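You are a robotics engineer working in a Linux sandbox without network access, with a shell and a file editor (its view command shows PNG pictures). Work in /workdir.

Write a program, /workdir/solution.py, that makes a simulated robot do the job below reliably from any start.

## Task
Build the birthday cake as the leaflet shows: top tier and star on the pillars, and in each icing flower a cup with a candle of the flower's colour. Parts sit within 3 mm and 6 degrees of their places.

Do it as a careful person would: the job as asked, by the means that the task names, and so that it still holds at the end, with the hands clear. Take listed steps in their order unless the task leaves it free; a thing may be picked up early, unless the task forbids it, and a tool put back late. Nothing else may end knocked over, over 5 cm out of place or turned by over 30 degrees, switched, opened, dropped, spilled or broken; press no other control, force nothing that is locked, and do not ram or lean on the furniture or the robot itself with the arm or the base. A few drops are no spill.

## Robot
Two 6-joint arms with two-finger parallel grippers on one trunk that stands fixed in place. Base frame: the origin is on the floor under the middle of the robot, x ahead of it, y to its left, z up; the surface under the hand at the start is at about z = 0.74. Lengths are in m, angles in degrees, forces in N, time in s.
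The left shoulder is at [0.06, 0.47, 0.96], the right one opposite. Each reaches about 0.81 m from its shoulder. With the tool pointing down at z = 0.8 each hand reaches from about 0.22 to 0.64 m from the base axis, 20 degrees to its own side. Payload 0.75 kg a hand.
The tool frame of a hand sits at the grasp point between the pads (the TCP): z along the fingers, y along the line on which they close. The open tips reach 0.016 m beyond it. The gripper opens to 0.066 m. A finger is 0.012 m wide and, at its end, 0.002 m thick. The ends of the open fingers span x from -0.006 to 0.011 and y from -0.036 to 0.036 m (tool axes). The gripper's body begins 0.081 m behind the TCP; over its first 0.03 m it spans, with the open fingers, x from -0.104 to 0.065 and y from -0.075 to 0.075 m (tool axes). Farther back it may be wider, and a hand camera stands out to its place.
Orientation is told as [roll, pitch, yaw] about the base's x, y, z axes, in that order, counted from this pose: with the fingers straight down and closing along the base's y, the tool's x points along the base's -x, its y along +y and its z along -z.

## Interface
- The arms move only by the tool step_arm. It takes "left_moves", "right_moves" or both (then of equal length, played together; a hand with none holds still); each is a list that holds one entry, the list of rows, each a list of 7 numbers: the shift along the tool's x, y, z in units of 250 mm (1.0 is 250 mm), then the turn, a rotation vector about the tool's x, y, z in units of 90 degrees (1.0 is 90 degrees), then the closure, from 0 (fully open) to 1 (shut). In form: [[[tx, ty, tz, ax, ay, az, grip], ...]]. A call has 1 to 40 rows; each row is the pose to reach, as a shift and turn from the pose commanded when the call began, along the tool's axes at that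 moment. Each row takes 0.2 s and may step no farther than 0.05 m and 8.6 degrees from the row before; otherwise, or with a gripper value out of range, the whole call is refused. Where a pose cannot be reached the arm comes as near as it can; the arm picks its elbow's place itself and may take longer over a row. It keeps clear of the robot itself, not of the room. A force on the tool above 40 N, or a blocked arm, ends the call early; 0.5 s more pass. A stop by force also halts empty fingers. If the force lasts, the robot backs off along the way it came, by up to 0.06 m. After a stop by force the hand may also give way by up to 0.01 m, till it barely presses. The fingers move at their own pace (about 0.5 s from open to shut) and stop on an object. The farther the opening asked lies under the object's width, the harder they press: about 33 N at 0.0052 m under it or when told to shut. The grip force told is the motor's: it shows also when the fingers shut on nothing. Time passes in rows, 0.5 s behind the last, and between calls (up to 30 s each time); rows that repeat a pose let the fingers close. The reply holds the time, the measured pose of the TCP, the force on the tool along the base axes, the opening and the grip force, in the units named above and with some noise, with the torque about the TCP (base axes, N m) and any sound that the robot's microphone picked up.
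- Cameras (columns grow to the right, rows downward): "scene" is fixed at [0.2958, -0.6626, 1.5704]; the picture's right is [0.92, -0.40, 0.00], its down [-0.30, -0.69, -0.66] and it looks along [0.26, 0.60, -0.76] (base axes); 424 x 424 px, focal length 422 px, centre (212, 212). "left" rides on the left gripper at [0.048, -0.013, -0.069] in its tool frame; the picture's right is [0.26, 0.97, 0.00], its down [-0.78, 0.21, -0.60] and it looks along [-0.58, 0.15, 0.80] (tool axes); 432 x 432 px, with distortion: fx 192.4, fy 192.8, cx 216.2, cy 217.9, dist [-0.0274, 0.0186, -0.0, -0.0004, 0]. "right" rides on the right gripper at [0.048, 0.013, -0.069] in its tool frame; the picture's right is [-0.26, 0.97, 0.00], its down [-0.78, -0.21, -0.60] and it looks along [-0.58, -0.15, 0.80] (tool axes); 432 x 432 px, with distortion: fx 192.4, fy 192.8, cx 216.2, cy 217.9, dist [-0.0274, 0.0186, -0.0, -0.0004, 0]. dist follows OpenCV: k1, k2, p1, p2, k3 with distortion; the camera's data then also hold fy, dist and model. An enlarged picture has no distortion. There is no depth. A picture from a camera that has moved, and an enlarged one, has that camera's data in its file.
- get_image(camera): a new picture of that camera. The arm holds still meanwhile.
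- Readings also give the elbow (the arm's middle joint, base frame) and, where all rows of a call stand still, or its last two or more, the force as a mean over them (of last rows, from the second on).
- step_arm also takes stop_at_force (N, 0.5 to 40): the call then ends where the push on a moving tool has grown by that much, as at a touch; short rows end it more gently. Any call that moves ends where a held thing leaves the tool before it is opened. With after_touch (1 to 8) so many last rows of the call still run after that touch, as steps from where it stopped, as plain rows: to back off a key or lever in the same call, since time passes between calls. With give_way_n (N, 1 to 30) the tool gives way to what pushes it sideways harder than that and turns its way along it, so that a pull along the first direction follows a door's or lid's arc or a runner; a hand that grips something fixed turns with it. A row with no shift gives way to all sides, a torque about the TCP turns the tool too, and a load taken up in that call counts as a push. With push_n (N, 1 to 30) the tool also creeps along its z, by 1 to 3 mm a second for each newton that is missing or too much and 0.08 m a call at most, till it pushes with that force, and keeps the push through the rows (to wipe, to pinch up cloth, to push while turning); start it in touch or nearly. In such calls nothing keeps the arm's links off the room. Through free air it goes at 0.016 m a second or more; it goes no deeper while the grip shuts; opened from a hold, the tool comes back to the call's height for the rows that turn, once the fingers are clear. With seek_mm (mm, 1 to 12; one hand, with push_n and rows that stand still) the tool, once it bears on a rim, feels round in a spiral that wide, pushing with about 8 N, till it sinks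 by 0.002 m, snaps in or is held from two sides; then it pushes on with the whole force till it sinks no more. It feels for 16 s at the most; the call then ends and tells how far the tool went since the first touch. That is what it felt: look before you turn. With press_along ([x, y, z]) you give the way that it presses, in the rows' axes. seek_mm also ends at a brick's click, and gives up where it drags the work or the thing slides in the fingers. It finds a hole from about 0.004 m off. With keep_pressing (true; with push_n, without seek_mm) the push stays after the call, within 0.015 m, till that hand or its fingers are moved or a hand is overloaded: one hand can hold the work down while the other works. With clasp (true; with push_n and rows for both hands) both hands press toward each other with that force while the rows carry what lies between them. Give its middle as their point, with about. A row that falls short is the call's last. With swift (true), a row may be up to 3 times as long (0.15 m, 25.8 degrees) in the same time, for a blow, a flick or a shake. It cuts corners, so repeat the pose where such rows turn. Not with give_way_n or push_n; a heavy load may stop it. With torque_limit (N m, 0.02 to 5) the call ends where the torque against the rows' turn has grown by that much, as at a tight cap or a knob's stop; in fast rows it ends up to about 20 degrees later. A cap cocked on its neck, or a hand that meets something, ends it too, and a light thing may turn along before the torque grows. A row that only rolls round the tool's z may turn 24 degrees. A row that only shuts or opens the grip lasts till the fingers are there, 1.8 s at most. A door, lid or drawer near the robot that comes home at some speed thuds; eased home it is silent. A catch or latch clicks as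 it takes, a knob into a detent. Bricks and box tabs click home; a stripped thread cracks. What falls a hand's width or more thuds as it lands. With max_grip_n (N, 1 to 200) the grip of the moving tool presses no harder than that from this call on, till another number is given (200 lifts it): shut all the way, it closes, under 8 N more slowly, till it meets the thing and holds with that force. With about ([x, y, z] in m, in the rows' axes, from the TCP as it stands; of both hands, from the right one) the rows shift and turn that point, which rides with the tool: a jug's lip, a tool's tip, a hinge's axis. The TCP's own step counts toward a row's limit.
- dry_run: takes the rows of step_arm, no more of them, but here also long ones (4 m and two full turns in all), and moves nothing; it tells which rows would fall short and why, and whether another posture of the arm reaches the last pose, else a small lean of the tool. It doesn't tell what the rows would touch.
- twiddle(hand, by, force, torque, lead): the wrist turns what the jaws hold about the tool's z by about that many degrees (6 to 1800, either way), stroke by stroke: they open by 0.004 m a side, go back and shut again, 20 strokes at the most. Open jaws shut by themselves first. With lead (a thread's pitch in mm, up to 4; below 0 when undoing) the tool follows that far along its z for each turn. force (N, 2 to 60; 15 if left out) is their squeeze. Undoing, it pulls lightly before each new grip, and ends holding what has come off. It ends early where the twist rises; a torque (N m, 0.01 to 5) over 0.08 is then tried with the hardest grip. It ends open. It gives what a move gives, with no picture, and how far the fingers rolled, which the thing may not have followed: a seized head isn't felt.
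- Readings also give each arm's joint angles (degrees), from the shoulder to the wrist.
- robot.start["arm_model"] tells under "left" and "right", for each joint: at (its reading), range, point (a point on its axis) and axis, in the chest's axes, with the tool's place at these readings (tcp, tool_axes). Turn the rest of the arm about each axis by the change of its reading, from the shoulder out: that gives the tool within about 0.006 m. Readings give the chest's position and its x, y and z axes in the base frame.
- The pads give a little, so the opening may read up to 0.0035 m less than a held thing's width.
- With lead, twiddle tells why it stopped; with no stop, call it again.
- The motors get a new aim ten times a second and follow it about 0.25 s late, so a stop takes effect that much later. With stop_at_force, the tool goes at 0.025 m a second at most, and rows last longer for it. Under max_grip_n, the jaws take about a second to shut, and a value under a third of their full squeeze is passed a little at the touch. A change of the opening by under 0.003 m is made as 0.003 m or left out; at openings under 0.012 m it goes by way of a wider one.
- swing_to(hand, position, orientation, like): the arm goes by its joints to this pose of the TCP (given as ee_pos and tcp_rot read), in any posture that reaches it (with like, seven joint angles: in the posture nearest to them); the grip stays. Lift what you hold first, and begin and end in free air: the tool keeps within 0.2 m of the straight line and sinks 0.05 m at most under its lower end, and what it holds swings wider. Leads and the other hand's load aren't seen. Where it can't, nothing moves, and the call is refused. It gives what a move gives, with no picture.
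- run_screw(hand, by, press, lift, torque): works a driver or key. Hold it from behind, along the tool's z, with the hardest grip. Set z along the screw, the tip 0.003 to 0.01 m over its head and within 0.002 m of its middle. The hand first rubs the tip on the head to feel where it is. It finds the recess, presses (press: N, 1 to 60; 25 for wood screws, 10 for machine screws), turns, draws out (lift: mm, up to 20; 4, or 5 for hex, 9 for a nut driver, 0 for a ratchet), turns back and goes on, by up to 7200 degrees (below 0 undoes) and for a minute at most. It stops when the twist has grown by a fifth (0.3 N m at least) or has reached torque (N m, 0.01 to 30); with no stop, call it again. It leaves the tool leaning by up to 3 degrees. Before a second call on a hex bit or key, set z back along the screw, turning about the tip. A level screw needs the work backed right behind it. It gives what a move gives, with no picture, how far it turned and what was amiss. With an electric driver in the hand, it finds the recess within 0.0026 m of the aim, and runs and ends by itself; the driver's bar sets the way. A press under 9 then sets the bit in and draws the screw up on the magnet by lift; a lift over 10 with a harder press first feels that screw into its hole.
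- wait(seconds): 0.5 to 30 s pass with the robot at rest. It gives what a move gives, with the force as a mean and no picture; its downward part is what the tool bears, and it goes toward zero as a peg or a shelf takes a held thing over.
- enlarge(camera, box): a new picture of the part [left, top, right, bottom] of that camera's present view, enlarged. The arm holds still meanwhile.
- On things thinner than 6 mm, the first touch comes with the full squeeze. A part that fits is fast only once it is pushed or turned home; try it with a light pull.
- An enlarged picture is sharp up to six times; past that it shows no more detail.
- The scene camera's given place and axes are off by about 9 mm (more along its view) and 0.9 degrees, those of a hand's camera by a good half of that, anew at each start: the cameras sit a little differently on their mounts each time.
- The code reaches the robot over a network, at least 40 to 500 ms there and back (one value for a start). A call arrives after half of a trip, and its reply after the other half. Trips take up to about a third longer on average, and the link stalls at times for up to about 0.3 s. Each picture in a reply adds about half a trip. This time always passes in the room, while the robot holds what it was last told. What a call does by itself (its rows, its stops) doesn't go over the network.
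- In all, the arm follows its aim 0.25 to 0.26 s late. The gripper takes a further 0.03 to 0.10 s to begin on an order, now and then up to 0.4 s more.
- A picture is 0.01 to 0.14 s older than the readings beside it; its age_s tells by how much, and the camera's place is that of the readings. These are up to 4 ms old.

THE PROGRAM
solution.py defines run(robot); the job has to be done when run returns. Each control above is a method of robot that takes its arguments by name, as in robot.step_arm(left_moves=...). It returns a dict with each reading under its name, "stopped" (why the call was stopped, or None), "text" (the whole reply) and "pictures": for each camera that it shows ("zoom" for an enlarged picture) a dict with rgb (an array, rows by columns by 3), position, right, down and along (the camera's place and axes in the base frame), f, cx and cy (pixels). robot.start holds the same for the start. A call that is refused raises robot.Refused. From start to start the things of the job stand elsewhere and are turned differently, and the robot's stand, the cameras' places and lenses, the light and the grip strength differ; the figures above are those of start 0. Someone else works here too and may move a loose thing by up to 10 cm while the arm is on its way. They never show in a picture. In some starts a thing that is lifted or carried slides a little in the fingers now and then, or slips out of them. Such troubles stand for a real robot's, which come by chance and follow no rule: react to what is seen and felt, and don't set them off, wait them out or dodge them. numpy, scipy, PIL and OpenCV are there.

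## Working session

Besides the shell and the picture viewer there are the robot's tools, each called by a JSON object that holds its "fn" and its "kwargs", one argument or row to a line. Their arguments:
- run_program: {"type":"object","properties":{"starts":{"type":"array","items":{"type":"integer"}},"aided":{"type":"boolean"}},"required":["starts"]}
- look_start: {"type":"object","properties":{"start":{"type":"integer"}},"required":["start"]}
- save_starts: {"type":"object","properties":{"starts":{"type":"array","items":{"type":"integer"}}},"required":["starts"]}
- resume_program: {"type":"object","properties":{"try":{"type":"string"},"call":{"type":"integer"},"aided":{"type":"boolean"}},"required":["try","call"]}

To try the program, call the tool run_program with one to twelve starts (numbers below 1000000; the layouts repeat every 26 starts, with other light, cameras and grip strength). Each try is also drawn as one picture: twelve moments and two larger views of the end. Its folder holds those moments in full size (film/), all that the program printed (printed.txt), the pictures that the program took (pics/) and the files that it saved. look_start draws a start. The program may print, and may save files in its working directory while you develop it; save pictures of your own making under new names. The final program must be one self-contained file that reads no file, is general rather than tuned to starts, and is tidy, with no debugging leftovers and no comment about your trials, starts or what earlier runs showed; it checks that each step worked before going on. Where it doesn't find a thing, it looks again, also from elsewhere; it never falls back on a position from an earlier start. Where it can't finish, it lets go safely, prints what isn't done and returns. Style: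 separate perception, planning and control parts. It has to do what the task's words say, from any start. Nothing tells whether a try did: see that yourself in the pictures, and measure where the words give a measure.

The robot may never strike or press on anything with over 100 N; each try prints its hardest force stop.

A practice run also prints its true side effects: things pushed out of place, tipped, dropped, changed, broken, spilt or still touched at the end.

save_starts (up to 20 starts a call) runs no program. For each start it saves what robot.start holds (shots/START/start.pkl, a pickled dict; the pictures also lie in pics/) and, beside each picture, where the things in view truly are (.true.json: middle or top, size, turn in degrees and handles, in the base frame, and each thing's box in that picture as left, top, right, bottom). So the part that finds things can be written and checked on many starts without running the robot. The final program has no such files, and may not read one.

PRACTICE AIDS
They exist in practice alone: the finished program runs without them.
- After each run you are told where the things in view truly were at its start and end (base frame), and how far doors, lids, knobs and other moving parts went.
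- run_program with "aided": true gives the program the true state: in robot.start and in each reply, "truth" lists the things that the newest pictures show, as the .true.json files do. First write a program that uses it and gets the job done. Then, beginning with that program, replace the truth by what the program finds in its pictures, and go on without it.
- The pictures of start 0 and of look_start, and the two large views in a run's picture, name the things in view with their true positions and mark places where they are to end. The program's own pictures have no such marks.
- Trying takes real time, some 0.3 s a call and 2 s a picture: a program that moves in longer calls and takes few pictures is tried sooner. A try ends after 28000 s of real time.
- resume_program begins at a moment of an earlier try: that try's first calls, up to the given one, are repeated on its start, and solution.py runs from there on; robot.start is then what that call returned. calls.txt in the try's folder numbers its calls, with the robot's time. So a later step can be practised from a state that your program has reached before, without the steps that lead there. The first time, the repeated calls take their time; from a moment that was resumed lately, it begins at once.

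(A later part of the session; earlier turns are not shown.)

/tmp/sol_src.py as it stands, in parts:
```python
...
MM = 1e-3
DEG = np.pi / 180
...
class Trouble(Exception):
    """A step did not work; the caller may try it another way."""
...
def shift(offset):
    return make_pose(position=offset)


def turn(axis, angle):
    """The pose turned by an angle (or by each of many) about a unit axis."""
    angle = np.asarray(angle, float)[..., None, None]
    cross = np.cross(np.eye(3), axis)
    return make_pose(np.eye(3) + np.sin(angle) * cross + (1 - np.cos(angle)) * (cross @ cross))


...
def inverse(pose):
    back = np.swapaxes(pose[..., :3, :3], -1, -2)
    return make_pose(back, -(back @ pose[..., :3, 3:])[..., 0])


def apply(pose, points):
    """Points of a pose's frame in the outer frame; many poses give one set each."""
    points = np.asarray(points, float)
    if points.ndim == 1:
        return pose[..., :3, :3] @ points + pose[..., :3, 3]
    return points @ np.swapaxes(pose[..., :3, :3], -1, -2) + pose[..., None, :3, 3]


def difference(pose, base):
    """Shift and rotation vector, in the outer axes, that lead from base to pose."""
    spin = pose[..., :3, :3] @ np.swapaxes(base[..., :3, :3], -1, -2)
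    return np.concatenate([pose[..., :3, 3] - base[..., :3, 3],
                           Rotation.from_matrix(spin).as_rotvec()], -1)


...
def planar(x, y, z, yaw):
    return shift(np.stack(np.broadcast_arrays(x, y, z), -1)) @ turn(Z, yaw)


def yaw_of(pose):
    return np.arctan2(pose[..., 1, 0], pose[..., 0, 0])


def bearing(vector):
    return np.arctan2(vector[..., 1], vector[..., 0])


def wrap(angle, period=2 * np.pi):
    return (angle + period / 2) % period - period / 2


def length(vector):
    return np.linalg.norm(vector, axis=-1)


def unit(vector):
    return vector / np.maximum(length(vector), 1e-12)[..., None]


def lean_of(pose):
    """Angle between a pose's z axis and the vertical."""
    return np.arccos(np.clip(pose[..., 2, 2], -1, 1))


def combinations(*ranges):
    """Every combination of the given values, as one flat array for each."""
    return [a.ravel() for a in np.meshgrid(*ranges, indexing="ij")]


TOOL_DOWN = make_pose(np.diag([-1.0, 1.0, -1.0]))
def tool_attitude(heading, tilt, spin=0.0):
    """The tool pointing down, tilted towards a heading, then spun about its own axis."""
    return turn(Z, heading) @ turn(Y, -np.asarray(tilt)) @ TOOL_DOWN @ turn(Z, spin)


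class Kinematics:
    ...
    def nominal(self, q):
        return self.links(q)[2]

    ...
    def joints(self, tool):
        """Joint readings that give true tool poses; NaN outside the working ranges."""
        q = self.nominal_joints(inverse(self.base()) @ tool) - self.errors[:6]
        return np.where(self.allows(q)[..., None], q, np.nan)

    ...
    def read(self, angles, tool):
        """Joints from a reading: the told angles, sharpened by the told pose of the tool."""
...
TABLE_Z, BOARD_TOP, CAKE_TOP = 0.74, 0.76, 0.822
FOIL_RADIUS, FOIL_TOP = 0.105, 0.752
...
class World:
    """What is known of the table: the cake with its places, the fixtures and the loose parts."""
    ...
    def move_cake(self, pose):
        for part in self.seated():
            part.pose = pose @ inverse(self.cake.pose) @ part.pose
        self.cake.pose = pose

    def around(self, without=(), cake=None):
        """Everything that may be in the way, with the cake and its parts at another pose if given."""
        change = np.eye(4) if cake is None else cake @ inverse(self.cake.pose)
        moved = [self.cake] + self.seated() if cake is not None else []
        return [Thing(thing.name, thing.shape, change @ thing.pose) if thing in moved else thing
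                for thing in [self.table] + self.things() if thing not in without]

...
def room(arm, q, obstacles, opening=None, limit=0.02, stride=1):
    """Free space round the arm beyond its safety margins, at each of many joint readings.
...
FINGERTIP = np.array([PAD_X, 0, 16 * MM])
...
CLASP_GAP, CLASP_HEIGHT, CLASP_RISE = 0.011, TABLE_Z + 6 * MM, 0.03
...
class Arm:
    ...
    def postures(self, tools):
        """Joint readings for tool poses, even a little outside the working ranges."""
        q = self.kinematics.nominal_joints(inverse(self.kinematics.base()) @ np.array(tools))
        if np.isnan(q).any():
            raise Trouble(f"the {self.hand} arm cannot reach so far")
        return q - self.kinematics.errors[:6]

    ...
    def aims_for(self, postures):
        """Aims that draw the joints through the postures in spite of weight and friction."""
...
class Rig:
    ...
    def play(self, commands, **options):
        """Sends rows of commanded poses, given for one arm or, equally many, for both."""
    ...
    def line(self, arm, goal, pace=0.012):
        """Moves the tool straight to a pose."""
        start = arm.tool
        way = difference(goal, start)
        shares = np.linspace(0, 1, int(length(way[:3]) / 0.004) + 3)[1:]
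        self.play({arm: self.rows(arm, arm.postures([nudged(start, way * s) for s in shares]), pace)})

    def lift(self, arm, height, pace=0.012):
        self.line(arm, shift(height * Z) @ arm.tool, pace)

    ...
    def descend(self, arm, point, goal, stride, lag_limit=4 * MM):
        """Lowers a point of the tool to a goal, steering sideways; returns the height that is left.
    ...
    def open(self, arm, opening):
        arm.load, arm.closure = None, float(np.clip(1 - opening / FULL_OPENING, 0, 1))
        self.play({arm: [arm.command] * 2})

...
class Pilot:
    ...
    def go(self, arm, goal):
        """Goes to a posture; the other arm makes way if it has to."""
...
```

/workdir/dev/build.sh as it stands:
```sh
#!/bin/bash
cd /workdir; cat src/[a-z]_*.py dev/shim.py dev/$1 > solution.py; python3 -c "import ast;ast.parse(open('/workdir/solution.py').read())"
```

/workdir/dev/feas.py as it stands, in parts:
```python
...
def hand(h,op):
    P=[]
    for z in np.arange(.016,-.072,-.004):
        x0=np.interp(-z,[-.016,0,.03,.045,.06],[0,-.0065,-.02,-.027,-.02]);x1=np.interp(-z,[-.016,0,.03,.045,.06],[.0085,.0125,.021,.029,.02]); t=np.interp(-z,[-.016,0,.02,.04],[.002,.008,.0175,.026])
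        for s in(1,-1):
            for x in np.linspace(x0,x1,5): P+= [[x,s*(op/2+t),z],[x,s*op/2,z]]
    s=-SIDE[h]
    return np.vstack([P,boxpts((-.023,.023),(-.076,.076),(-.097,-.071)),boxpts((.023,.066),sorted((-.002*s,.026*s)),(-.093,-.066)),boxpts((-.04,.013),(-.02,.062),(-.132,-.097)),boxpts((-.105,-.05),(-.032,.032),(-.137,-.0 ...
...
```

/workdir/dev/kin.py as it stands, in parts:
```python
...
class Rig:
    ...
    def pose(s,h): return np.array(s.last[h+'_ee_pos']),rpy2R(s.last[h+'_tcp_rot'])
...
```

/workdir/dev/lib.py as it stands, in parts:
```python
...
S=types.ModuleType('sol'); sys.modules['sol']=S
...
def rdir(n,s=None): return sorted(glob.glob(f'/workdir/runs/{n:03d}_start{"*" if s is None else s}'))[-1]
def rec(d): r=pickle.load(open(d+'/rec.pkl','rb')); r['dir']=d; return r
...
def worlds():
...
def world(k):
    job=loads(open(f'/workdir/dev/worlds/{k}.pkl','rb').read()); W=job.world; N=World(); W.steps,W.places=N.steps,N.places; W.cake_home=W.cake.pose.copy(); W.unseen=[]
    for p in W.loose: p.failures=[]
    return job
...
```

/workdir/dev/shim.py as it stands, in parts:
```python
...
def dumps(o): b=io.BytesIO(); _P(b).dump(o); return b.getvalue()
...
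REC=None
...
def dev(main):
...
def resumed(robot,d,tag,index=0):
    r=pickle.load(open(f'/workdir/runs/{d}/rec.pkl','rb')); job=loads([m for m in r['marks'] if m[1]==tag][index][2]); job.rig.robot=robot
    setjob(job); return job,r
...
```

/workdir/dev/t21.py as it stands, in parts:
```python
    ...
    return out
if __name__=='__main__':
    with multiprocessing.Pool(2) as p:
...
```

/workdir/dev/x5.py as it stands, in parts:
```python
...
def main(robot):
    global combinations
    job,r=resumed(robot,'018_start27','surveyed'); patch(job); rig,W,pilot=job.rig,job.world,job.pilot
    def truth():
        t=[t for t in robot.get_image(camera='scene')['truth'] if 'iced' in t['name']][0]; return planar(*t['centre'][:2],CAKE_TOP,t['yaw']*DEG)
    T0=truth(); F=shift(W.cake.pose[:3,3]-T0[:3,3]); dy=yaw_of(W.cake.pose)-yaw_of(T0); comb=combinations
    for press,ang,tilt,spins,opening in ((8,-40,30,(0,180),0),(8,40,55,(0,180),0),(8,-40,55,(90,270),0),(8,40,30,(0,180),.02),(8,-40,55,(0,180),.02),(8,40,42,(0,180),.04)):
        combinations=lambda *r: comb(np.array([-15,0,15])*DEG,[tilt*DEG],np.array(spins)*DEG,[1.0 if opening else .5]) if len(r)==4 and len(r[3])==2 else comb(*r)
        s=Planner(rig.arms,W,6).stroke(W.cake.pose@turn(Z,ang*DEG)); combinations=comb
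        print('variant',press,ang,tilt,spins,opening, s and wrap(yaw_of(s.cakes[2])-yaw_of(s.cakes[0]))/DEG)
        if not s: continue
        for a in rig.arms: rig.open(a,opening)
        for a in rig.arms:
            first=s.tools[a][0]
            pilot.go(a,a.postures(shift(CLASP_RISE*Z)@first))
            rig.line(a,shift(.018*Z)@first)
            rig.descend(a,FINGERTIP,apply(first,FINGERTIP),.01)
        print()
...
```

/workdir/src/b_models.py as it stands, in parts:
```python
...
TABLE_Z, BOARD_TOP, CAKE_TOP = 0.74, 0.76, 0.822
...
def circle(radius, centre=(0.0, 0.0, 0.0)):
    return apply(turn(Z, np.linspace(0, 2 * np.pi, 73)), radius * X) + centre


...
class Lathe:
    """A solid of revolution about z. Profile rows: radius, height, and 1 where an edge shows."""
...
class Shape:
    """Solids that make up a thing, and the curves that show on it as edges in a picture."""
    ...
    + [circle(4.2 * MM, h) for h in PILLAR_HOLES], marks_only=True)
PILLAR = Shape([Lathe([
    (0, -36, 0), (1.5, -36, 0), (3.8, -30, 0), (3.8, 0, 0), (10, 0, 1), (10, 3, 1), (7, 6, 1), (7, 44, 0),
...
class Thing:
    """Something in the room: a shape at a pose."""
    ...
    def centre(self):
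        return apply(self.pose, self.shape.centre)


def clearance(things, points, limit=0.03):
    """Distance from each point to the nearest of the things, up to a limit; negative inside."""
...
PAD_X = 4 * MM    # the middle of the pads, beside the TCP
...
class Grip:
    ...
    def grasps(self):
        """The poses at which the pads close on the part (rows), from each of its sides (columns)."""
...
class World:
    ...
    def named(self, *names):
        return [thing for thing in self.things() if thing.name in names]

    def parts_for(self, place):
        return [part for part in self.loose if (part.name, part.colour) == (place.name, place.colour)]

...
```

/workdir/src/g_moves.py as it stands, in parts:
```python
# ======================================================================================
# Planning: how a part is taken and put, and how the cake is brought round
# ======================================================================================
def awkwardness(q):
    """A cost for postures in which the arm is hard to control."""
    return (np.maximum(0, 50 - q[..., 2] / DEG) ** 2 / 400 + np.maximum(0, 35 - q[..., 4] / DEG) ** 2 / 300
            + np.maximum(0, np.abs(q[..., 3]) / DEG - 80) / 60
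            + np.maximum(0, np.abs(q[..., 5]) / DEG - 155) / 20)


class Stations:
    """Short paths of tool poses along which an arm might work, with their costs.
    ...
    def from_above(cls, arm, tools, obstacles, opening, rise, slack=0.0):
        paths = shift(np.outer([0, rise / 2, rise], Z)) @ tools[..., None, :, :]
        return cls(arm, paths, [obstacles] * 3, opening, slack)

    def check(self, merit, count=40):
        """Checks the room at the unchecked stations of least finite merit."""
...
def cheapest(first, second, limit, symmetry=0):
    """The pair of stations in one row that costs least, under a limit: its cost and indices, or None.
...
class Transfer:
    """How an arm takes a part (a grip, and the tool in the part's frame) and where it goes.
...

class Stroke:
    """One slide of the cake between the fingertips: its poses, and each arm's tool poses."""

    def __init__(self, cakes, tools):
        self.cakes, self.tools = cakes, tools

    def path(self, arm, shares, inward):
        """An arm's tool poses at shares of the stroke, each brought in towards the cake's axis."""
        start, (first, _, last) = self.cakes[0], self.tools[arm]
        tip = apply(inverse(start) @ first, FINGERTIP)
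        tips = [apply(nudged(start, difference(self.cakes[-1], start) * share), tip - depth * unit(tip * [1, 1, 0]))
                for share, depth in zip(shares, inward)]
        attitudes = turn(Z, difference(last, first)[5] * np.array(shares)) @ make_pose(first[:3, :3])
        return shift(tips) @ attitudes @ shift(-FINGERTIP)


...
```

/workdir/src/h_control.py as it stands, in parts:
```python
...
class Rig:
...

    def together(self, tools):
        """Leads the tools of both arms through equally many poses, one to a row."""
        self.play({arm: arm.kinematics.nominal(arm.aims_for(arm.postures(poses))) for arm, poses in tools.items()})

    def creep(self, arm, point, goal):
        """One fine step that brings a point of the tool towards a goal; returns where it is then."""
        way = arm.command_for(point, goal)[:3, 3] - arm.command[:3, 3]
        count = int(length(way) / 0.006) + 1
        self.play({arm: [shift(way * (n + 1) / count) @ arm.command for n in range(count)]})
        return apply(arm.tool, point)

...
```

```bash
cd /workdir; cat > dev/x6.py <<'E'
def patch(job):
    W=job.world; N=World(); W.steps,W.places=N.steps,N.places; W.cake_home=W.cake.pose.copy(); W.unseen=[]
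    for p in W.loose: p.failures=[]
    for a in job.rig.arms: a.grip=None
def main(robot):
    job,r=resumed(robot,'018_start27','surveyed'); patch(job); rig,W,pilot=job.rig,job.world,job.pilot
    def truth():
        t=[t for t in robot.get_image(camera='scene')['truth'] if 'iced' in t['name']][0]; return planar(*t['centre'][:2],CAKE_TOP,t['yaw']*DEG)
    T0=truth(); F=shift(W.cake.pose[:3,3]-T0[:3,3]); dy=yaw_of(W.cake.pose)-yaw_of(T0); a=rig.arms[1]
    for side,off,tilt,spin,opening in ((-150,40,30,90,0),(-170,-40,30,0,0),(-150,40,55,0,0),(-170,-40,55,0,.066)):
        c=W.cake.pose[:3,3]; out=apply(turn(Z,side*DEG),X)
        rig.open(a,opening)
        tip=FINGERTIP+ (Y*opening/2*(-1 if off<0 else 1))
        best=None
        for sp in (spin,spin+180):
            att=tool_attitude(side*DEG+np.pi+(off*DEG if opening else 0),tilt*DEG,sp*DEG)
            for sg in (1,-1):
                tp=FINGERTIP+Y*opening/2*sg
                first=shift(c*[1,1,0]+out*(FOIL_RADIUS+.012)+Z*.7465)@att@shift(-tp); q=a.kinematics.joints(first)
                if np.isfinite(q).all():
                    s=room(a,q,W.around(),max(opening,.001))[0]
                    if best is None or s>best[0]: best=(s,first,tp)
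        print('variant',side,off,tilt,spin,opening,best and best[0])
        if not best or best[0]<-.001: continue
        _,first,tp=best
        pilot.go(a,a.postures(shift(CLASP_RISE*Z)@first)); rig.line(a,shift(.018*Z)@first); rig.descend(a,tp,apply(first,tp),.01); print()
        T1=truth(); B=a.band_errors.copy(); way=apply(turn(Z,off*DEG),-out); start=shift(-out*.01)@first
        path=np.array([shift(-out*.005)@first,start]+[shift(way*.004*k)@start for k in range(1,16)])
        cmds=a.kinematics.nominal(a.aims_for(a.postures(path)))
        for lo,hi in ((0,2),(2,7),(7,12),(12,17)):
            rig.play({a:cmds[lo:hi]}); f=REC.log[-1]['reply']['right_force']; T=truth(); c=(F@T)[:3,3]
            t=apply(a.tool,tp); o=unit((t-c)*[1,1,0]); lag=apply(path[hi-1],tp)-t
            print(f'cake {wrap(yaw_of(T)-yaw_of(T1))/DEG:.1f}',((T[:3,3]-T1[:3,3])/MM).round(1),f' | r {length((t-c)[:2])/MM:.1f} z {t[2]/MM:.1f} normal {bearing(-o)/DEG:.0f} lag in {-lag@o/MM:.1f} along {lag@np.cross(Z,o)/MM:.1f} up {lag[2]/MM:.1f}',f)
        a.band_errors=B; rig.line(a,shift(o*.012)@a.tool); rig.lift(a,CLASP_RISE)
        W.move_cake(F@truth()@turn(Z,dy))
run=dev(main)
E
dev/build.sh x6.py
```

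```text
(no output)
```

{"fn": "resume_program", "kwargs": {
  "try": "018_start27",
  "call": 172,
  "aided": true
}}

```text
start 27: the program ran to its end; ended at 385 s after 44 calls; force stops 0; side effects: none; picture: runs/022_start27/film.png
truly, at the start (base frame, m): iced birthday cake middle [0.509, 0.029, 0.781], turned 60.0 degrees; spiked pillar middle [0.381, -0.223, 0.789], turned -83.0 degrees; spiked pillar middle [0.441, -0.216, 0.789], turned -83.0 degrees; spiked pillar middle [0.388, -0.278, 0.789], turned -83.0 degrees; spiked pillar middle [0.447, -0.27, 0.789], turned -83.0 degrees; separator plate middle [0.558, -0.232, 0.774], turned -83.0 degrees; small top tier middle [0.451, -0.347, 0.784], turned -83.0 degrees; gold star topper middle [0.6, -0.328, 0.774], turned -83.0 degrees; candle cup middle [0.361, 0.169, 0.747], turned -20.0 degrees; pink striped candle middle [0.53, 0.415, 0.773], turned -90.0 degrees; candle cup middle [0.419, 0.209, 0.747], turned 177.0 degrees; blue striped candle middle [0.595, 0.35, 0.773], turned -90.0 degrees; candle cup middle [0.54, 0.159, 0.747], turned 178.0 degrees; yellow striped candle middle [0.53, 0.285, 0.773], turned -90.0 degrees; candle cup middle [0.338, 0.345, 0.747], turned 1.0 degrees; pink striped candle middle [0.595, 0.285, 0.773], turned -90.0 degrees
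truly, at the end (base frame, m): iced birthday cake middle [0.568, 0.061, 0.781], turned 50.0 degrees; spiked pillar middle [0.381, -0.223, 0.789], turned -83.0 degrees; spiked pillar middle [0.447, -0.27, 0.789], turned -83.0 degrees; separator plate middle [0.558, -0.232, 0.774], turned -83.0 degrees; small top tier middle [0.451, -0.347, 0.784], turned -83.0 degrees; candle cup middle [0.361, 0.169, 0.747], turned -20.0 degrees; pink striped candle middle [0.53, 0.415, 0.773], turned -90.0 degrees; candle cup middle [0.419, 0.209, 0.747], turned 177.0 degrees; blue striped candle middle [0.595, 0.35, 0.773], turned -90.0 degrees; candle cup middle [0.551, 0.175, 0.747], turned -132.0 degrees; yellow striped candle middle [0.53, 0.285, 0.773], turned -90.0 degrees; candle cup middle [0.338, 0.345, 0.747], turned 1.0 degrees; pink striped candle middle [0.595, 0.285, 0.773], turned -90.0 degrees; candle cup middle [0.33, 0.391, 0.747], turned 22.0 degrees; blue striped candle middle [0.53, 0.35, 0.773], turned -90.0 degrees; candle cup middle [0.333, 0.459, 0.747], turned 0.0 degrees

calls 44 pics 13 sim 385 real 30 in calls 30
```

```bash
cd /workdir; grep -v '^d:' runs/022_start27/full.txt
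```

```text
variant -150 40 30 90 0 0.004249999999999866
cake 0.0 [0. 0. 0.]  | r 108.6 z 745.4 normal 30 lag in 1.6 along -0.2 up 1.1 [-7.6, -12.8, 5.4]
cake -3.0 [6. 6. 0.]  | r 104.3 z 744.4 normal 24 lag in 3.8 along -0.4 up 2.1 [-12.2, -18.3, 7.6]
cake -7.0 [16. 14.  0.]  | r 104.4 z 744.1 normal 18 lag in 4.8 along -0.5 up 2.4 [-13.1, -19.2, 7.7]
cake -12.0 [28. 22.  0.]  | r 106.3 z 744.1 normal 10 lag in 4.3 along 0.8 up 2.4 [-13.1, -20.2, 6.8]
variant -170 -40 30 0 0 0.0034999999999999485
cake 0.0 [0. 0. 0.]  | r 107.6 z 747.2 normal 10 lag in 0.6 along 0.5 up -0.7 [-10.7, -19.4, 5.4]
cake 1.0 [8. 1. 0.]  | r 108.6 z 744.1 normal 13 lag in 8.3 along 7.3 up 2.4 [0.9, 11.2, -1.4]
cake 0.0 [21.  5.  0.]  | r 106.7 z 743.8 normal 21 lag in 5.4 along 7.2 up 2.7 [-14.4, -16.4, 6.1]
cake 2.0 [33. 10.  0.]  | r 107.7 z 743.3 normal 31 lag in 3.5 along 6.6 up 3.2 [-14.4, -14.9, 5.8]
variant -150 40 55 0 0 -0.004254158965131699
variant -170 -40 55 0 0.066 None
```

```bash
cd /workdir; python3 - <<'E'
s=open('dev/x5.py').read()
s=s.replace("global combinations","global combinations,CLASP_HEIGHT")
s=s.replace("for press,ang,tilt,spins,opening in ((8,-40,30,(0,180),0),(8,40,55,(0,180),0),(8,-40,55,(90,270),0),(8,40,30,(0,180),.02),(8,-40,55,(0,180),.02),(8,40,42,(0,180),.04)):",
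"opening=0\n    for press,ang,tilt,spins,CLASP_HEIGHT in ((8,-40,35,(90,270),.747),(8,40,35,(90,270),.750),(12,-40,40,(90,270),.749),(12,40,30,(90,270),.750),(8,-40,42,(0,180),.749)):")
s=s.replace("comb(np.array([-15,0,15])*DEG,[tilt*DEG],np.array(spins)*DEG,[1.0 if opening else .5])","comb(np.array([0])*DEG,[tilt*DEG],np.array(spins)*DEG,[1.0])")
s=s.replace("print('variant',press,ang,tilt,spins,opening,","print('variant',press,ang,tilt,spins,CLASP_HEIGHT,")
open('dev/x5.py','w').write(s)
E
dev/build.sh x5.py
```

```text
(no output)
```

{"fn": "resume_program", "kwargs": {
  "try": "018_start27",
  "call": 172,
  "aided": true
}}

```text
start 27: the program ran to its end; ended at 424 s after 76 calls; force stops 0; side effects: none; picture: runs/023_start27/film.png
truly, at the start (base frame, m): iced birthday cake middle [0.509, 0.029, 0.781], turned 60.0 degrees; spiked pillar middle [0.381, -0.223, 0.789], turned -83.0 degrees; spiked pillar middle [0.441, -0.216, 0.789], turned -83.0 degrees; spiked pillar middle [0.388, -0.278, 0.789], turned -83.0 degrees; spiked pillar middle [0.447, -0.27, 0.789], turned -83.0 degrees; separator plate middle [0.558, -0.232, 0.774], turned -83.0 degrees; small top tier middle [0.451, -0.347, 0.784], turned -83.0 degrees; gold star topper middle [0.6, -0.328, 0.774], turned -83.0 degrees; candle cup middle [0.361, 0.169, 0.747], turned -20.0 degrees; pink striped candle middle [0.53, 0.415, 0.773], turned -90.0 degrees; candle cup middle [0.419, 0.209, 0.747], turned 177.0 degrees; blue striped candle middle [0.595, 0.35, 0.773], turned -90.0 degrees; candle cup middle [0.54, 0.159, 0.747], turned 178.0 degrees; yellow striped candle middle [0.53, 0.285, 0.773], turned -90.0 degrees; candle cup middle [0.338, 0.345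, 0.747], turned 1.0 degrees; pink striped candle middle [0.595, 0.285, 0.773], turned -90.0 degrees
truly, at the end (base frame, m): iced birthday cake middle [0.532, 0.039, 0.781], turned 78.0 degrees; spiked pillar middle [0.381, -0.223, 0.789], turned -83.0 degrees; spiked pillar middle [0.441, -0.216, 0.789], turned -83.0 degrees; spiked pillar middle [0.388, -0.278, 0.789], turned -83.0 degrees; spiked pillar middle [0.447, -0.27, 0.789], turned -83.0 degrees; separator plate middle [0.558, -0.232, 0.774], turned -83.0 degrees; small top tier middle [0.451, -0.347, 0.784], turned -83.0 degrees; candle cup middle [0.361, 0.169, 0.747], turned -20.0 degrees; pink striped candle middle [0.53, 0.415, 0.773], turned -90.0 degrees; candle cup middle [0.419, 0.209, 0.747], turned 177.0 degrees; blue striped candle middle [0.595, 0.35, 0.773], turned -90.0 degrees; candle cup middle [0.54, 0.161, 0.747], turned 178.0 degrees; yellow striped candle middle [0.53, 0.285, 0.773], turned -90.0 degrees; candle cup middle [0.338, 0.345, 0.747], turned 1.0 degrees; pink striped candle middle [0.595, 0.285, 0.773], turned -90.0 degrees; candle cup middle [0.33, 0.391, 0.747], turned 22.0 degrees

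calls 76 pics 19 sim 424 real 53 in calls 53
```

```bash
cd /workdir; grep -v '^d:' runs/023_start27/full.txt
```

```text
variant 8 -40 35 (90, 270) 0.747 -13.333333333333336
8 cmd -0 cake 0.0 [0. 0. 0.]  | r 104.0 z 745.2 side 95 lag in 7.1 along 3.6 up 1.8 | r 103.3 z 745.3 side -82 lag in 6.4 along -2.6 up 1.7
8 cmd -20 cake 0.0 [0. 0. 0.]  | r 99.7 z 745.7 side 89 lag in 2.7 along 1.3 up 1.3 | r 98.7 z 746.4 side -89 lag in 1.7 along -1.3 up 0.6
8 cmd -40 cake 0.0 [0. 0. 0.]  | r 100.5 z 745.1 side 83 lag in 3.5 along 0.6 up 1.9 | r 99.5 z 746.5 side -95 lag in 2.5 along -2.5 up 0.5
8 cmd -40 cake 0.0 [0. 0. 0.]  | r 116.4 z 746.3 side 84 lag in 0.4 along -0.6 up 0.7 | r 115.3 z 746.9 side -96 lag in -0.7 along -1.0 up 0.1
variant 8 40 35 (90, 270) 0.75 13.333333333333336
8 cmd 0 cake 0.0 [0. 0. 0.]  | r 103.1 z 749.8 side 81 lag in 6.1 along 3.5 up 0.2 | r 102.5 z 748.6 side -96 lag in 5.5 along -1.7 up 1.4
8 cmd 20 cake 0.0 [0. 0. 0.]  | r 99.9 z 748.8 side 89 lag in 2.9 along 1.9 up 1.2 | r 99.7 z 749.1 side -90 lag in 2.7 along -0.6 up 0.9
8 cmd 40 cake 0.0 [0. 0. 0.]  | r 99.8 z 747.4 side 96 lag in 2.8 along 0.6 up 2.6 | r 99.6 z 749.2 side -83 lag in 2.6 along -0.5 up 0.8
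8 cmd 40 cake 0.0 [0. 0. 0.]  | r 115.7 z 749.4 side 97 lag in -0.3 along -0.2 up 0.6 | r 115.6 z 751.1 side -83 lag in -0.4 along -1.0 up -1.1
variant 12 -40 40 (90, 270) 0.749 None
variant 12 40 30 (90, 270) 0.75 20.000000000000004
12 cmd 0 cake 0.0 [1. 1. 0.]  | r 102.2 z 749.4 side 78 lag in 10.5 along 4.3 up 0.6 | r 102.0 z 747.9 side -99 lag in 7.9 along -2.8 up 2.1
12 cmd 20 cake 1.0 [1. 2. 0.]  | r 96.5 z 749.0 side 88 lag in 5.6 along 3.7 up 1.0 | r 98.2 z 747.7 side -91 lag in 3.2 along 1.1 up 2.3
12 cmd 40 cake 2.0 [2. 2. 0.]  | r 96.3 z 747.0 side 100 lag in 4.9 along 2.9 up 3.0 | r 97.9 z 748.7 side -82 lag in 3.2 along 0.6 up 1.3
12 cmd 40 cake 16.0 [25. 11.  0.]  | r 104.9 z 754.6 side 117 lag in -7.6 along -6.3 up -4.6 | r 124.6 z 750.0 side -92 lag in -0.7 along -0.3 up -0.0
variant 8 -40 42 (0, 180) 0.749 None
```

```bash
cd /workdir/dev; cat > t22.py <<'E'
from lib import *
r=rec(rdir(23))
for i,l in enumerate(r['log'][-9:]):
    p=l['reply']
    if 'left_ee_pos' in p: print(i,l['name'],p['t'],p['left_joint angles'],p['left_ee_pos'],p['right_joint angles'],[x for x in p['text'].split('\n') if 'left_' not in x and 'right_' not in x and 'chest' not in x][1:])
print(np.array(r['log'][-4]['args']['left_moves'][0]))
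print(r['start'].keys(), [ (j['range']) for j in r['start']['arm_model']['left']['joints']] if 'arm_model' in r['start'] else '')
E
python3 t22.py
```

```text
0 step_arm 415.6 [26.5, 49.2, 0.0, 76.2, 39.8, 45.8, 4.2] [0.5206, 0.1385, 0.7662] [33.5, 55.1, 0.0, 64.2, 32.7, 48.9, 16.7] ["left joints allow a turn about the tool's z of: [180.0, -170.0]", "right joints allow a turn about the tool's z of: [160.0, -190.0]"]
2 step_arm 417.8 [28.7, 44.8, 0.0, 86.0, 42.1, 36.0, 11.3] [0.5014, 0.1382, 0.7638] [31.8, 62.2, 0.0, 49.5, 31.4, 60.7, 10.7] ["left joints allow a turn about the tool's z of: [180.0, -160.0]", "right joints allow a turn about the tool's z of: [160.0, -180.0]"]
4 step_arm 420.0 [28.0, 42.2, 0.0, 90.1, 45.7, 35.2, 6.0] [0.4934, 0.1463, 0.7712] [29.9, 60.3, 0.0, 53.1, 32.2, 59.9, 7.4] ["left joints allow a turn about the tool's z of: [180.0, -170.0]", "right joints allow a turn about the tool's z of: [160.0, -180.0]"]
6 step_arm 422.1 [28.0, 38.7, 0.0, 90.4, 42.1, 38.2, 10.5] [0.4897, 0.1481, 0.7976] [29.8, 60.2, 0.0, 53.3, 32.2, 59.9, 7.4] ["left joints allow a turn about the tool's z of: [180.0, -160.0]"]
7 step_arm 423.5 [27.9, 38.6, 0.0, 90.4, 42.0, 38.3, 10.5] [0.4904, 0.1482, 0.7984] [29.8, 57.3, 0.0, 53.5, 31.4, 62.7, 9.2] ["right joints allow a turn about the tool's z of: [160.0, -180.0]"]Traceback (most recent call last):
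  File "/workdir/dev/t22.py", line 6, in <module>
    print(np.array(r['log'][-4]['args']['left_moves'][0]))
                   ~~~~~~~~~~~~~~~~~~~~^^^^^^^^^^^^^^
KeyError: 'left_moves'
```

```bash
cd /workdir; mkdir -p dev/src_v2; cp src/* dev/src_v2/; python3 - <<'E'
def sub(f,a,b,n=1):
    s=open(f).read(); assert a in s,(f,a); open(f,'w').write(s.replace(a,b,n))
f='src/g_moves.py'
s=open(f).read()
s=s[:s.index('class Stroke:')]+'''class Push:
    """One straight push on the cake's foil with shut fingers: the tool at the touch, and the way."""

    def __init__(self, arm, tool, way):
        self.arm, self.tool, self.way = arm, tool, way


def steepest(poses, grasps):
    """For each row of grasps and each pose of a part, the tool pose that is most upright."""
    columns = np.einsum("pi,rsi->rps", poses[:, 2, :3], grasps[..., :3, 2]).argmin(-1)
    return poses @ np.take_along_axis(grasps, columns[..., None, None], 1)


def on_its_rest(part):
    """A part's pose, lifted onto the surface under it where it was measured a little too low."""
    sunk = np.array([TABLE_Z, BOARD_TOP, CAKE_TOP]) - apply(part.pose, part.shape.corners)[:, 2].min()
    return shift(Z * sunk[sunk < 3 * MM].max(initial=0.0)) @ part.pose


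def laying_poses(world, part):
    """Poses in which a part may be laid on a free spot of a board, or of the table between the arms."""
    kind = part.kind
    x, y = combinations([-0.05, 0.0, 0.05], [-0.09, -0.045, 0.0, 0.045, 0.09])
    spots = [apply(board.pose, np.c_[x, y, 0 * x]) for board in world.named("board")]
    x, y = combinations(np.arange(0.25, 0.42, 0.04), np.arange(-0.12, 0.13, 0.04))
    on_table = np.c_[x, y, 0 * x + TABLE_Z]
    spots.append(on_table[clearance(world.named("board", "cake"), on_table, 0.1) > kind.shape.radius + 0.015])
    spots, others = np.vstack(spots), [thing for thing in world.loose if thing is not part]
    spots = spots[clearance(others, spots + 0.01 * Z, 0.1) > kind.shape.radius + 0.015]
    lying = shift(-apply(kind.stances[0], kind.shape.centre) * [1, 1, 0]) @ kind.stances[0]
    return (shift(spots)[:, None] @ turn(Z, np.arange(0, 360, 20) * DEG) @ lying).reshape(-1, 4, 4)


FINGERTIP = np.array([PAD_X, 0, 16 * MM])
PUSH_GAP, PUSH_RISE = 0.01, 0.03          # the fingers come down and go up this far from the foil
WITHIN_REACH = np.array([0.41, -0.02])    # where the cake's flowers are easiest for the two arms


class Planner:
    """Chooses the next move for the world as it stands."""

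    def __init__(self, arms, world, limit, slack=0.0):
        self.arms, self.world, self.limit, self.slack = arms, world, limit, slack
        self.taking, self.putting = functools.cache(self.taking), functools.cache(self.putting)

    def next_move(self, places):
        """A transfer or a push that helps to fill one of the places, or None."""
        parts = sorted(self.world.parts_for(places[0]), key=lambda part: -self.nearness(part))
        if move := self.direct(places, parts):
            return move
        for arm in sorted(self.arms, key=lambda arm: length(arm.kinematics.shoulder - parts[0].centre)):
            for grip, row in self.wishes(arm, places):
                if move := next(filter(None, (self.relay(part, arm, grip, row) for part in parts)), None):
                    return move
        return self.push(WITHIN_REACH, 0.06) or self.clear_cake()

    # ---- Transfers

    def taking(self, arm, part, grip):
        tools = on_its_rest(part) @ grip.grasps
        stations = Stations.from_above(
            arm, tools, self.world.around([part]), grip.opening, part.kind.rise, self.slack)
        for failed in part.failures:
            off = difference(tools.reshape(-1, 4, 4), failed)
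            alike = (length(off[:, :3]) < 8 * MM) & (length(off[:, 3:]) < 20 * DEG)
            stations.cost += 0.8 * alike.reshape(tools.shape[:2])
        stations.cost += grip.cost
        return stations

    def putting(self, arm, place, grip):
        return Stations.from_above(arm, self.world.cake.pose @ place.local @ grip.grasps, self.world.around(),
                                   grip.opening, place.kind.rise, self.slack - 1.5 * MM)

    def nearness(self, part):
        """A bonus for a part that lies in the way of the cake."""
        here = self.world.cake.pose[:2, 3]
        return 0.8 * (length(part.centre[:2] - np.linspace(here, WITHIN_REACH, 5)).min() < FOIL_RADIUS + 0.06)

    def direct(self, places, parts):
        """The best transfer of one of the parts to one of the places; far pillars come first."""
        best, bound = None, np.inf
        for arm, part, place in itertools.product(self.arms, parts, places):
            goal = self.world.cake.pose @ place.local
            bias = -self.nearness(part) - 25 * (place.name == "pillar") * length(goal[:3, 3] - arm.kinematics.shoulder)
            for grip in part.kind.grips:
                taking = self.taking(arm, part, grip)
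                limit = min(self.limit, bound - bias)
                found = taking.cost.min() < limit and cheapest(
                    taking, self.putting(arm, place, grip), limit, part.kind.symmetry)
                if found:
                    cost, one, other = found
                    turned = goal @ turn(Z, grip.sides[other[1]] - grip.sides[one[1]])
                    best, bound = Transfer(arm, part, grip, grip.grasps[one], turned, place, cost), cost + bias
        return best

    def wishes(self, arm, places):
        """Grips, each with a row of its grasps, by which an arm could put in a part that it finds laid down."""
        kind = places[0].kind
        for place, grip in itertools.product(places, kind.grips[::-1]):
            lean = lean_of(TOOL_DOWN @ steepest(kind.stances[0][None], grip.grasps))
            extra = np.where(lean < 47 * DEG, 0.5 * lean, np.inf)
            if index := self.putting(arm, place, grip).best(self.limit / 2, extra):
                yield grip, index[0]

    def relay(self, part, taker=None, wanted=None, row=None):
        """The best way to lay a part elsewhere: for an arm to take it by a wanted grip, if one is given."""
        kind, obstacles, best, limit = part.kind, self.world.around([part]), None, self.limit + 1.5
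        grips = [(arm, grip) for arm in self.arms for grip in kind.grips + kind.other_grips
                 if self.taking(arm, part, grip).best(self.limit)]
        if not grips:
            return None
        poses = laying_poses(self.world, part)
        if taker:
            tools = steepest(poses, wanted.grasps[[row]])[0]
            afterwards = Stations.from_above(taker, tools, obstacles, wanted.opening, kind.rise, self.slack)
            givers = np.min([length(poses[:, :3, 3] - arm.kinematics.shoulder) for arm, _ in grips], axis=0)
            afterwards.check(afterwards.cost + np.maximum(0, givers - 0.6) * 10, 200)
            costs = np.where(afterwards.checked, afterwards.cost, np.inf)
        else:
            costs = np.where(poses[:, 2, 3] > BOARD_TOP - 2 * MM, 0.0, np.inf)
        poses, costs = poses[costs < self.limit / 2], costs[costs < self.limit / 2]
        for arm, grip in grips if len(poses) else ():
            tools = steepest(poses, grip.grasps)
            laying = Stations.from_above(arm, shift(2 * MM * Z) @ tools, obstacles, grip.opening, kind.rise)
            laying.cost += costs
            if found := cheapest(self.taking(arm, part, grip), laying, limit):
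                limit, one, other = found
                goal = tools[other] @ inverse(grip.grasps[one])
                best = Transfer(arm, part, grip, grip.grasps[one], goal, None, limit)
        return best

    def clear_cake(self):
        """A transfer that takes a part out of the cake's way, or None."""
        return next(filter(None, (self.relay(part) for part in self.world.loose
                                  if self.nearness(part) and part.centre[2] < BOARD_TOP)), None)

    # ---- Pushes

    def push(self, target, longest):
        """The push that brings the cake nearest to a point, or None."""
        here, others = self.world.cake.pose[:3, 3] * [1, 1, 0], self.world.fixtures + self.world.loose
        distances = np.arange(0, longest + MM, 0.01)
        ways = apply(turn(Z, np.arange(0, 360, 10) * DEG), np.outer(distances, X))
        spare = clearance(others, (here + ways)[:, :, None] + circle(FOIL_RADIUS, (TABLE_Z + 6 * MM) * Z)).min(2)
        free = np.minimum.accumulate(spare >= np.minimum(spare[:, :1] - 0.5 * MM, 4 * MM + 0.1 * distances), 1)
        gains = free * (length(target[:2] - here[:2]) - length(target[:2] - (here + ways)[..., :2]))
        for heading in np.argsort(-gains.max(1))[:(gains.max(1) > 4 * MM).sum()]:
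            way = ways[heading, gains[heading].argmax()]
            offers = [(stations.cost[index], Push(stations.arm, stations.paths[index][0], way))
                      for stations in (self.pushing(arm, way) for arm in self.arms)
                      if (index := stations.best(self.limit))]
            if offers:
                return min(offers, key=lambda offer: offer[0])[1]
        return None

    def pushing(self, arm, way):
        """Stations at which the shut fingertips push the cake's foil along a way."""
        cake, ahead = self.world.cake.pose, unit(way)
        veer, tilt, spin = combinations(
            np.arange(-75, 76, 15) * DEG, np.arange(25, 61, 5) * DEG, np.arange(4) * 90 * DEG)
        touch = cake[:3, 3] * [1, 1, 0] - ahead * (FOIL_RADIUS + 2 * MM) + (TABLE_Z + 6 * MM) * Z
        tools = shift(touch) @ tool_attitude(bearing(way) + veer, tilt, spin) @ shift(-FINGERTIP)
        back, up, none = -PUSH_GAP * ahead, PUSH_RISE * Z, np.zeros(3)
        offsets, scenes = [], []
        for moved, aside in ((none, none), (way / 2, none), (way, none), (none, back), (none, back + up), (way, back + up)):
            offsets.append(moved + aside)
            scenes.append([Thing("icing", ICING, thing.pose) if thing.name == "cake" and not aside.any() else thing
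                           for thing in self.world.around(cake=shift(moved) @ cake)])
        stations = Stations(arm, shift(np.array(offsets)) @ tools[:, None], scenes, 1 * MM)
        stations.cost = np.nan_to_num(awkwardness(stations.q).max(-1), nan=np.inf, posinf=np.inf) + 0.2 * veer ** 2
        return stations


def next_move(arms, world, places):
    """The next move towards filling the places: an easy one if there is one."""
    for limit, slack in ((2.2, 0.0), (3.5, 1.5 * MM), (7.0, 3.5 * MM)):
        if move := Planner(arms, world, limit, slack).next_move(places):
            return move
    raise Trouble(f"no way was found to put in the {places[0]}")
'''
s=s.replace("how the cake is brought round","how the cake is brought within reach")
open(f,'w').write(s)
sub('src/b_models.py','PILLAR = Shape(','ICING = Shape([Lathe([(0, -82, 0), (96, -82, 0), (96, -33, 0), (91, -31, 0), (91, 6, 0), (0, 6, 0)])], 2.0)\nPILLAR = Shape(')
f='src/h_control.py'
s=open(f).read()
a=s.index('    def together('); b=s.index('    def creep(')
open(f,'w').write(s[:a]+s[b:])
E
cat > dev/sim.py <<'E'
from lib import *
import multiprocessing,traceback
def sim(k):
    job=world(k); W=job.world; arms=job.rig.arms; out=f'{k} ({W.cake.pose[0,3]:.2f},{W.cake.pose[1,3]:.2f}): '; t=time.process_time(); n=0
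    def push(m): W.move_cake(shift(m.way)@W.cake.pose); return f' <{m.arm.hand[0]}{bearing(m.way)/DEG:.0f},{length(m.way)*100:.0f}>'
    try:
        for step in W.steps:
            out+=' '+step[0].name[:3]+':'
            while (P:=[p for p in step if not p.part]):
                n+=1; assert n<50
                t1=time.process_time(); m=S.next_move(arms,W,P); dt=time.process_time()-t1
                if isinstance(m,Push): out+=push(m)
                elif m.place: out+=f' {m.arm.hand[0]}{m.cost:.1f}'+('e' if m.grip is not m.part.kind.grips[0] else ''); m.part.pose=m.goal; m.place.part=m.part; W.loose.remove(m.part)
                else: out+=f' {"T" if m.goal[2,3]<.755 else "B"}{(m.part.kind.grips+m.part.kind.other_grips).index(m.grip)}({m.cost:.1f})'; m.part.pose=m.goal
                if dt>6: out+=f'[{dt:.0f}s]'
        while length(W.cake.pose[:3,3]-W.cake_home[:3,3])>.02:
            n+=1; assert n<70
            out+=push(Planner(arms,W,3.5).push(W.cake_home[:3,3],.09))
    except Exception: out+=' FAIL '+traceback.format_exc()[-300:]; open(f'/tmp/fail{k}.pkl','wb').write(dumps(job))
    print(out,f'| {n} moves {time.process_time()-t:.0f}s',flush=True)
if __name__=='__main__':
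    with multiprocessing.Pool(2) as p: p.map(sim,[int(a) for a in sys.argv[1:]] or worlds(),1)
E
cd dev; OMP_NUM_THREADS=1 timeout 570 python3 sim.py
```

```text
0 (0.54,-0.06):  pil: r0.3 r0.3 r0.3 r0.3 cup: l0.2 l0.7 B0(1.1) r0.6 <r130,6> <r140,5> B1(1.6) l0.8 <l-130,6> B2(1.8) l0.8 <r140,2> T3(4.0) r1.8 pla: r0.2 tie: r0.3 sta: r0.2 can: l0.2 l0.2 can: l0.2 l2.2e can: l0.2 l1.6e <r-20,9> <r-20,5> | 29 moves 20s
1 (0.51,0.03):  pil: r0.3 r0.3 r0.3 r0.3 cup: l1.3 l0.8 l1.6 T0(0.6) r0.8 T2(1.1) r0.9 <l-140,6> <l-150,5> <r120,2> B2(1.2) l1.5 pla: r0.2 tie: r0.3 sta: r0.2 can: l0.2 l0.2 can: l0.2 T1(6.0) r1.8e can: l0.2 l0.2 <l20,9> <r50,2> | 28 moves 24s
2 (0.39,-0.10):  pil: r0.3 r0.3 r0.3 r0.3 cup: B2(1.1) l0.6 B2(1.2) l0.7 B0(1.0) l0.8 B2(1.5) r0.9 B3(2.0) r1.3 <r80,6> <r60,2> B0(1.2) l1.5 pla: r0.1 tie: r0.3 sta: r0.2 can: l0.2 T1(3.0) r2.0e can: l0.2 l0.3 can: l0.2 l0.2 <l-100,8> | 29 moves 24s
3 (0.43,-0.01):  pil: r0.3 r0.3 r0.3 r0.3 cup: l0.2 l0.8 B1(1.3) l0.6 T0(0.7) r0.7 <l-150,3> l2.7 B0(1.0) l1.4 pla: r0.2 tie: r0.3 sta: r0.2 can: l0.2 T1(4.5) T1(4.1) r1.8e can: l0.2 l0.3 can: l0.2 l0.2 <r30,3> | 26 moves 34s
4 (0.58,-0.21):  pil: r0.3 r0.3 r0.3 r0.3 cup: r0.6 T0(0.9) r0.7 B0(1.5) r0.8 <r120,6> l1.3 <r140,6> <r130,6> <r140,1> <r160,1> B1(1.1) l1.3 T2(1.4) r1.3 pla: r0.2 tie: r0.3 sta: r0.8e can: l0.2 T1(2.7) r1.6e can: l0.2 T1(2.9) r1.9e can: l0.2 l0.2 <r-50,9> <r-50,9> | 32 moves 20s
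6 (0.41,-0.11):  pil: r0.3 r0.3 r0.3 r0.3 cup: l0.9 B1(1.4) l0.8 B2(1.3) r0.8 B0(1.0) r0.7 B2(1.2) r1.0 <r90,6> <r90,3> B3(3.3) l0.9 pla: r0.1 tie: r0.3 sta: r0.2 can: l0.2 l0.2 can: l0.2 l2.6e can: l0.2 T1(3.9) r1.9e <r-50,7> <l-130,6> | 29 moves 23s
5 (0.39,0.02):  pil: r0.3 r0.3 l0.4 r0.3 cup: l1.2 B2(1.3) l0.7 B1(1.3) l1.0 T2(1.2) r0.7 <l-60,5> T2(1.3) B0(1.5) r0.8 l3.3 pla: r0.2 tie: r0.3 sta: r0.2 can: l0.2 l0.2 can: l0.2 T1(2.9) r1.7e can: l0.2 l0.2 <r120,5> | 27 moves 32s
8 (0.52,-0.07):  pil: r0.3 r0.3 r0.3 r0.3 cup: l0.9 l0.4 l1.7 T0(0.8) r0.8 <r130,6> T0(0.7) r0.7 <r150,6> <l-140,3> B2(1.8) l1.5 pla: r0.2 tie: r0.3 sta: r0.6 can: l0.2 l0.3 can: l0.2 l0.2 can: l0.2 T1(4.3) r1.9e <r-30,9> <r-20,4> | 28 moves 19s
7 (0.57,-0.05):  pil: r0.3 r0.3 r0.3 r0.3 cup: l0.5 l1.0 B1(1.8) r0.6 <r120,6> l2.0 <r130,3> T2(1.1) B0(0.2) T0(0.7) l1.3 T3(3.2) B0(0.2) T0(0.7) B0(0.2) T0(0.7) B0(0.2) T0(0.7) B0(0.2) T0(0.7) B0(0.2) T0(0.7) B0(0.2) T0(0.7) B0(0.2) T0(0.7) B0(0.2) T0(0.7) B0(0.2) T0(0.7) B0(0.2) T0(0.7) B0(0.2) T0(0.7) B0(0.2) T0(0.7) B0(0.2) T0(0.7) B0(0.2) T0(0.7) B0(0.2) T0(0.7) B0(0.2) T0(0.7) B0(0.2) FAIL Traceback (most recent call last):
  File "/workdir/dev/sim.py", line 10, in sim
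    n+=1; assert n<50
                 ^^^^
AssertionError
 | 50 moves 71s
9 (0.59,-0.04):  pil: r0.4 r0.3 r0.3 r0.3 cup: l0.5 l1.4 T2(1.2) r0.7 <r120,6> <r130,1> B1(1.2) l1.0 T2(1.1) r1.2 B1(1.3) l3.2 pla: r0.2 tie: r0.3 sta: r3.8e can: l0.2 B1(4.0) l4.8e can: l0.2 l0.2 can: l0.2 T1(3.1) B1(1.9) T1(3.2) B1(1.9) T1(3.2) B1(1.9) T1(3.2) B1(1.9) T1(3.2) B1(1.9) T1(3.2) B1(1.9) T1(3.2) B1(1.9) T1(3.2) B1(1.9) T1(3.2) B1(1.9) T1(3.2) B1(1.9) T1(3.2) B1(1.9) T1(3.2) B1(1.9) FAIL Traceback (most recent call last):
  File "/workdir/dev/sim.py", line 10, in sim
    n+=1; assert n<50
                 ^^^^
AssertionError
 | 50 moves 63s
10 (0.38,-0.06):  pil: r0.3 r0.3 r0.3 r0.4 cup: l0.7 B0(0.7) l0.6 B2(1.2) l0.9 B0(2.1) r0.7 B0(1.5) r1.1 <r50,5> B0(1.8) r1.4 pla: r0.2 tie: r0.3 sta: r0.2 can: l0.2 l0.2 can: l0.2 l0.2 can: l0.2 T1(3.4) r1.7e <l-130,5> | 27 moves 25s
11 (0.43,-0.11):  pil: r0.3 r0.3 r0.3 r0.4 cup: l1.5 l1.8 T2(1.1) l0.9 B1(1.7) r0.7 B0(1.1) r1.0 <r100,6> <r110,4> T2(1.3) r1.4 pla: r0.2 tie: r0.3 sta: r0.2 can: l0.2 l0.2 can: l0.2 l0.2 can: l0.2 T1(5.2) r1.8e <l-80,9> | 27 moves 24s
12 (0.56,-0.00):  pil: r0.3 r0.3 r0.3 r0.3 cup: T0(1.9) l0.7 T3(2.4) l0.7 B1(2.1) r0.7 T0(0.9) r0.8 <l-120,6> <r130,6> B1(1.2) l0.9 <l-140,6> <r140,5> B2(1.5) l1.6 pla: r0.2 tie: r0.3 sta: r0.2 can: l0.2 T1(3.0) r2.0e can: l0.2 l0.3 can: l0.2 l0.2 <l0,9> <r10,6> | 32 moves 26s
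13 (0.48,-0.04):  pil: r0.3 r0.3 r0.3 r0.3 cup: l0.3 T0(0.6) l0.6 B1(1.4) l0.7 T2(1.8) r0.8 B1(1.4) r0.8 <r150,6> <l-150,2> B2(1.2) l1.5 pla: r0.2 tie: r0.3 sta: r0.2 can: l0.2 T1(3.5) r2.2e can: l0.2 l0.2 can: l0.2 l0.2 <r-20,7> | 28 moves 29s
14 (0.41,-0.14):  pil: r0.3 r0.3 r0.3 r0.3 cup: l1.2 B1(1.3) l0.8 B2(1.2) r0.7 B2(1.2) r0.7 B0(0.7) r0.9 <r90,6> <r90,5> <r130,1> B1(1.2) l1.2 pla: r0.2 tie: r0.3 sta: r0.2 can: l0.2 l0.2 can: l0.2 l1.3e can: l0.2 l3.7e <r-50,9> <l-130,7> | 29 moves 29s
```

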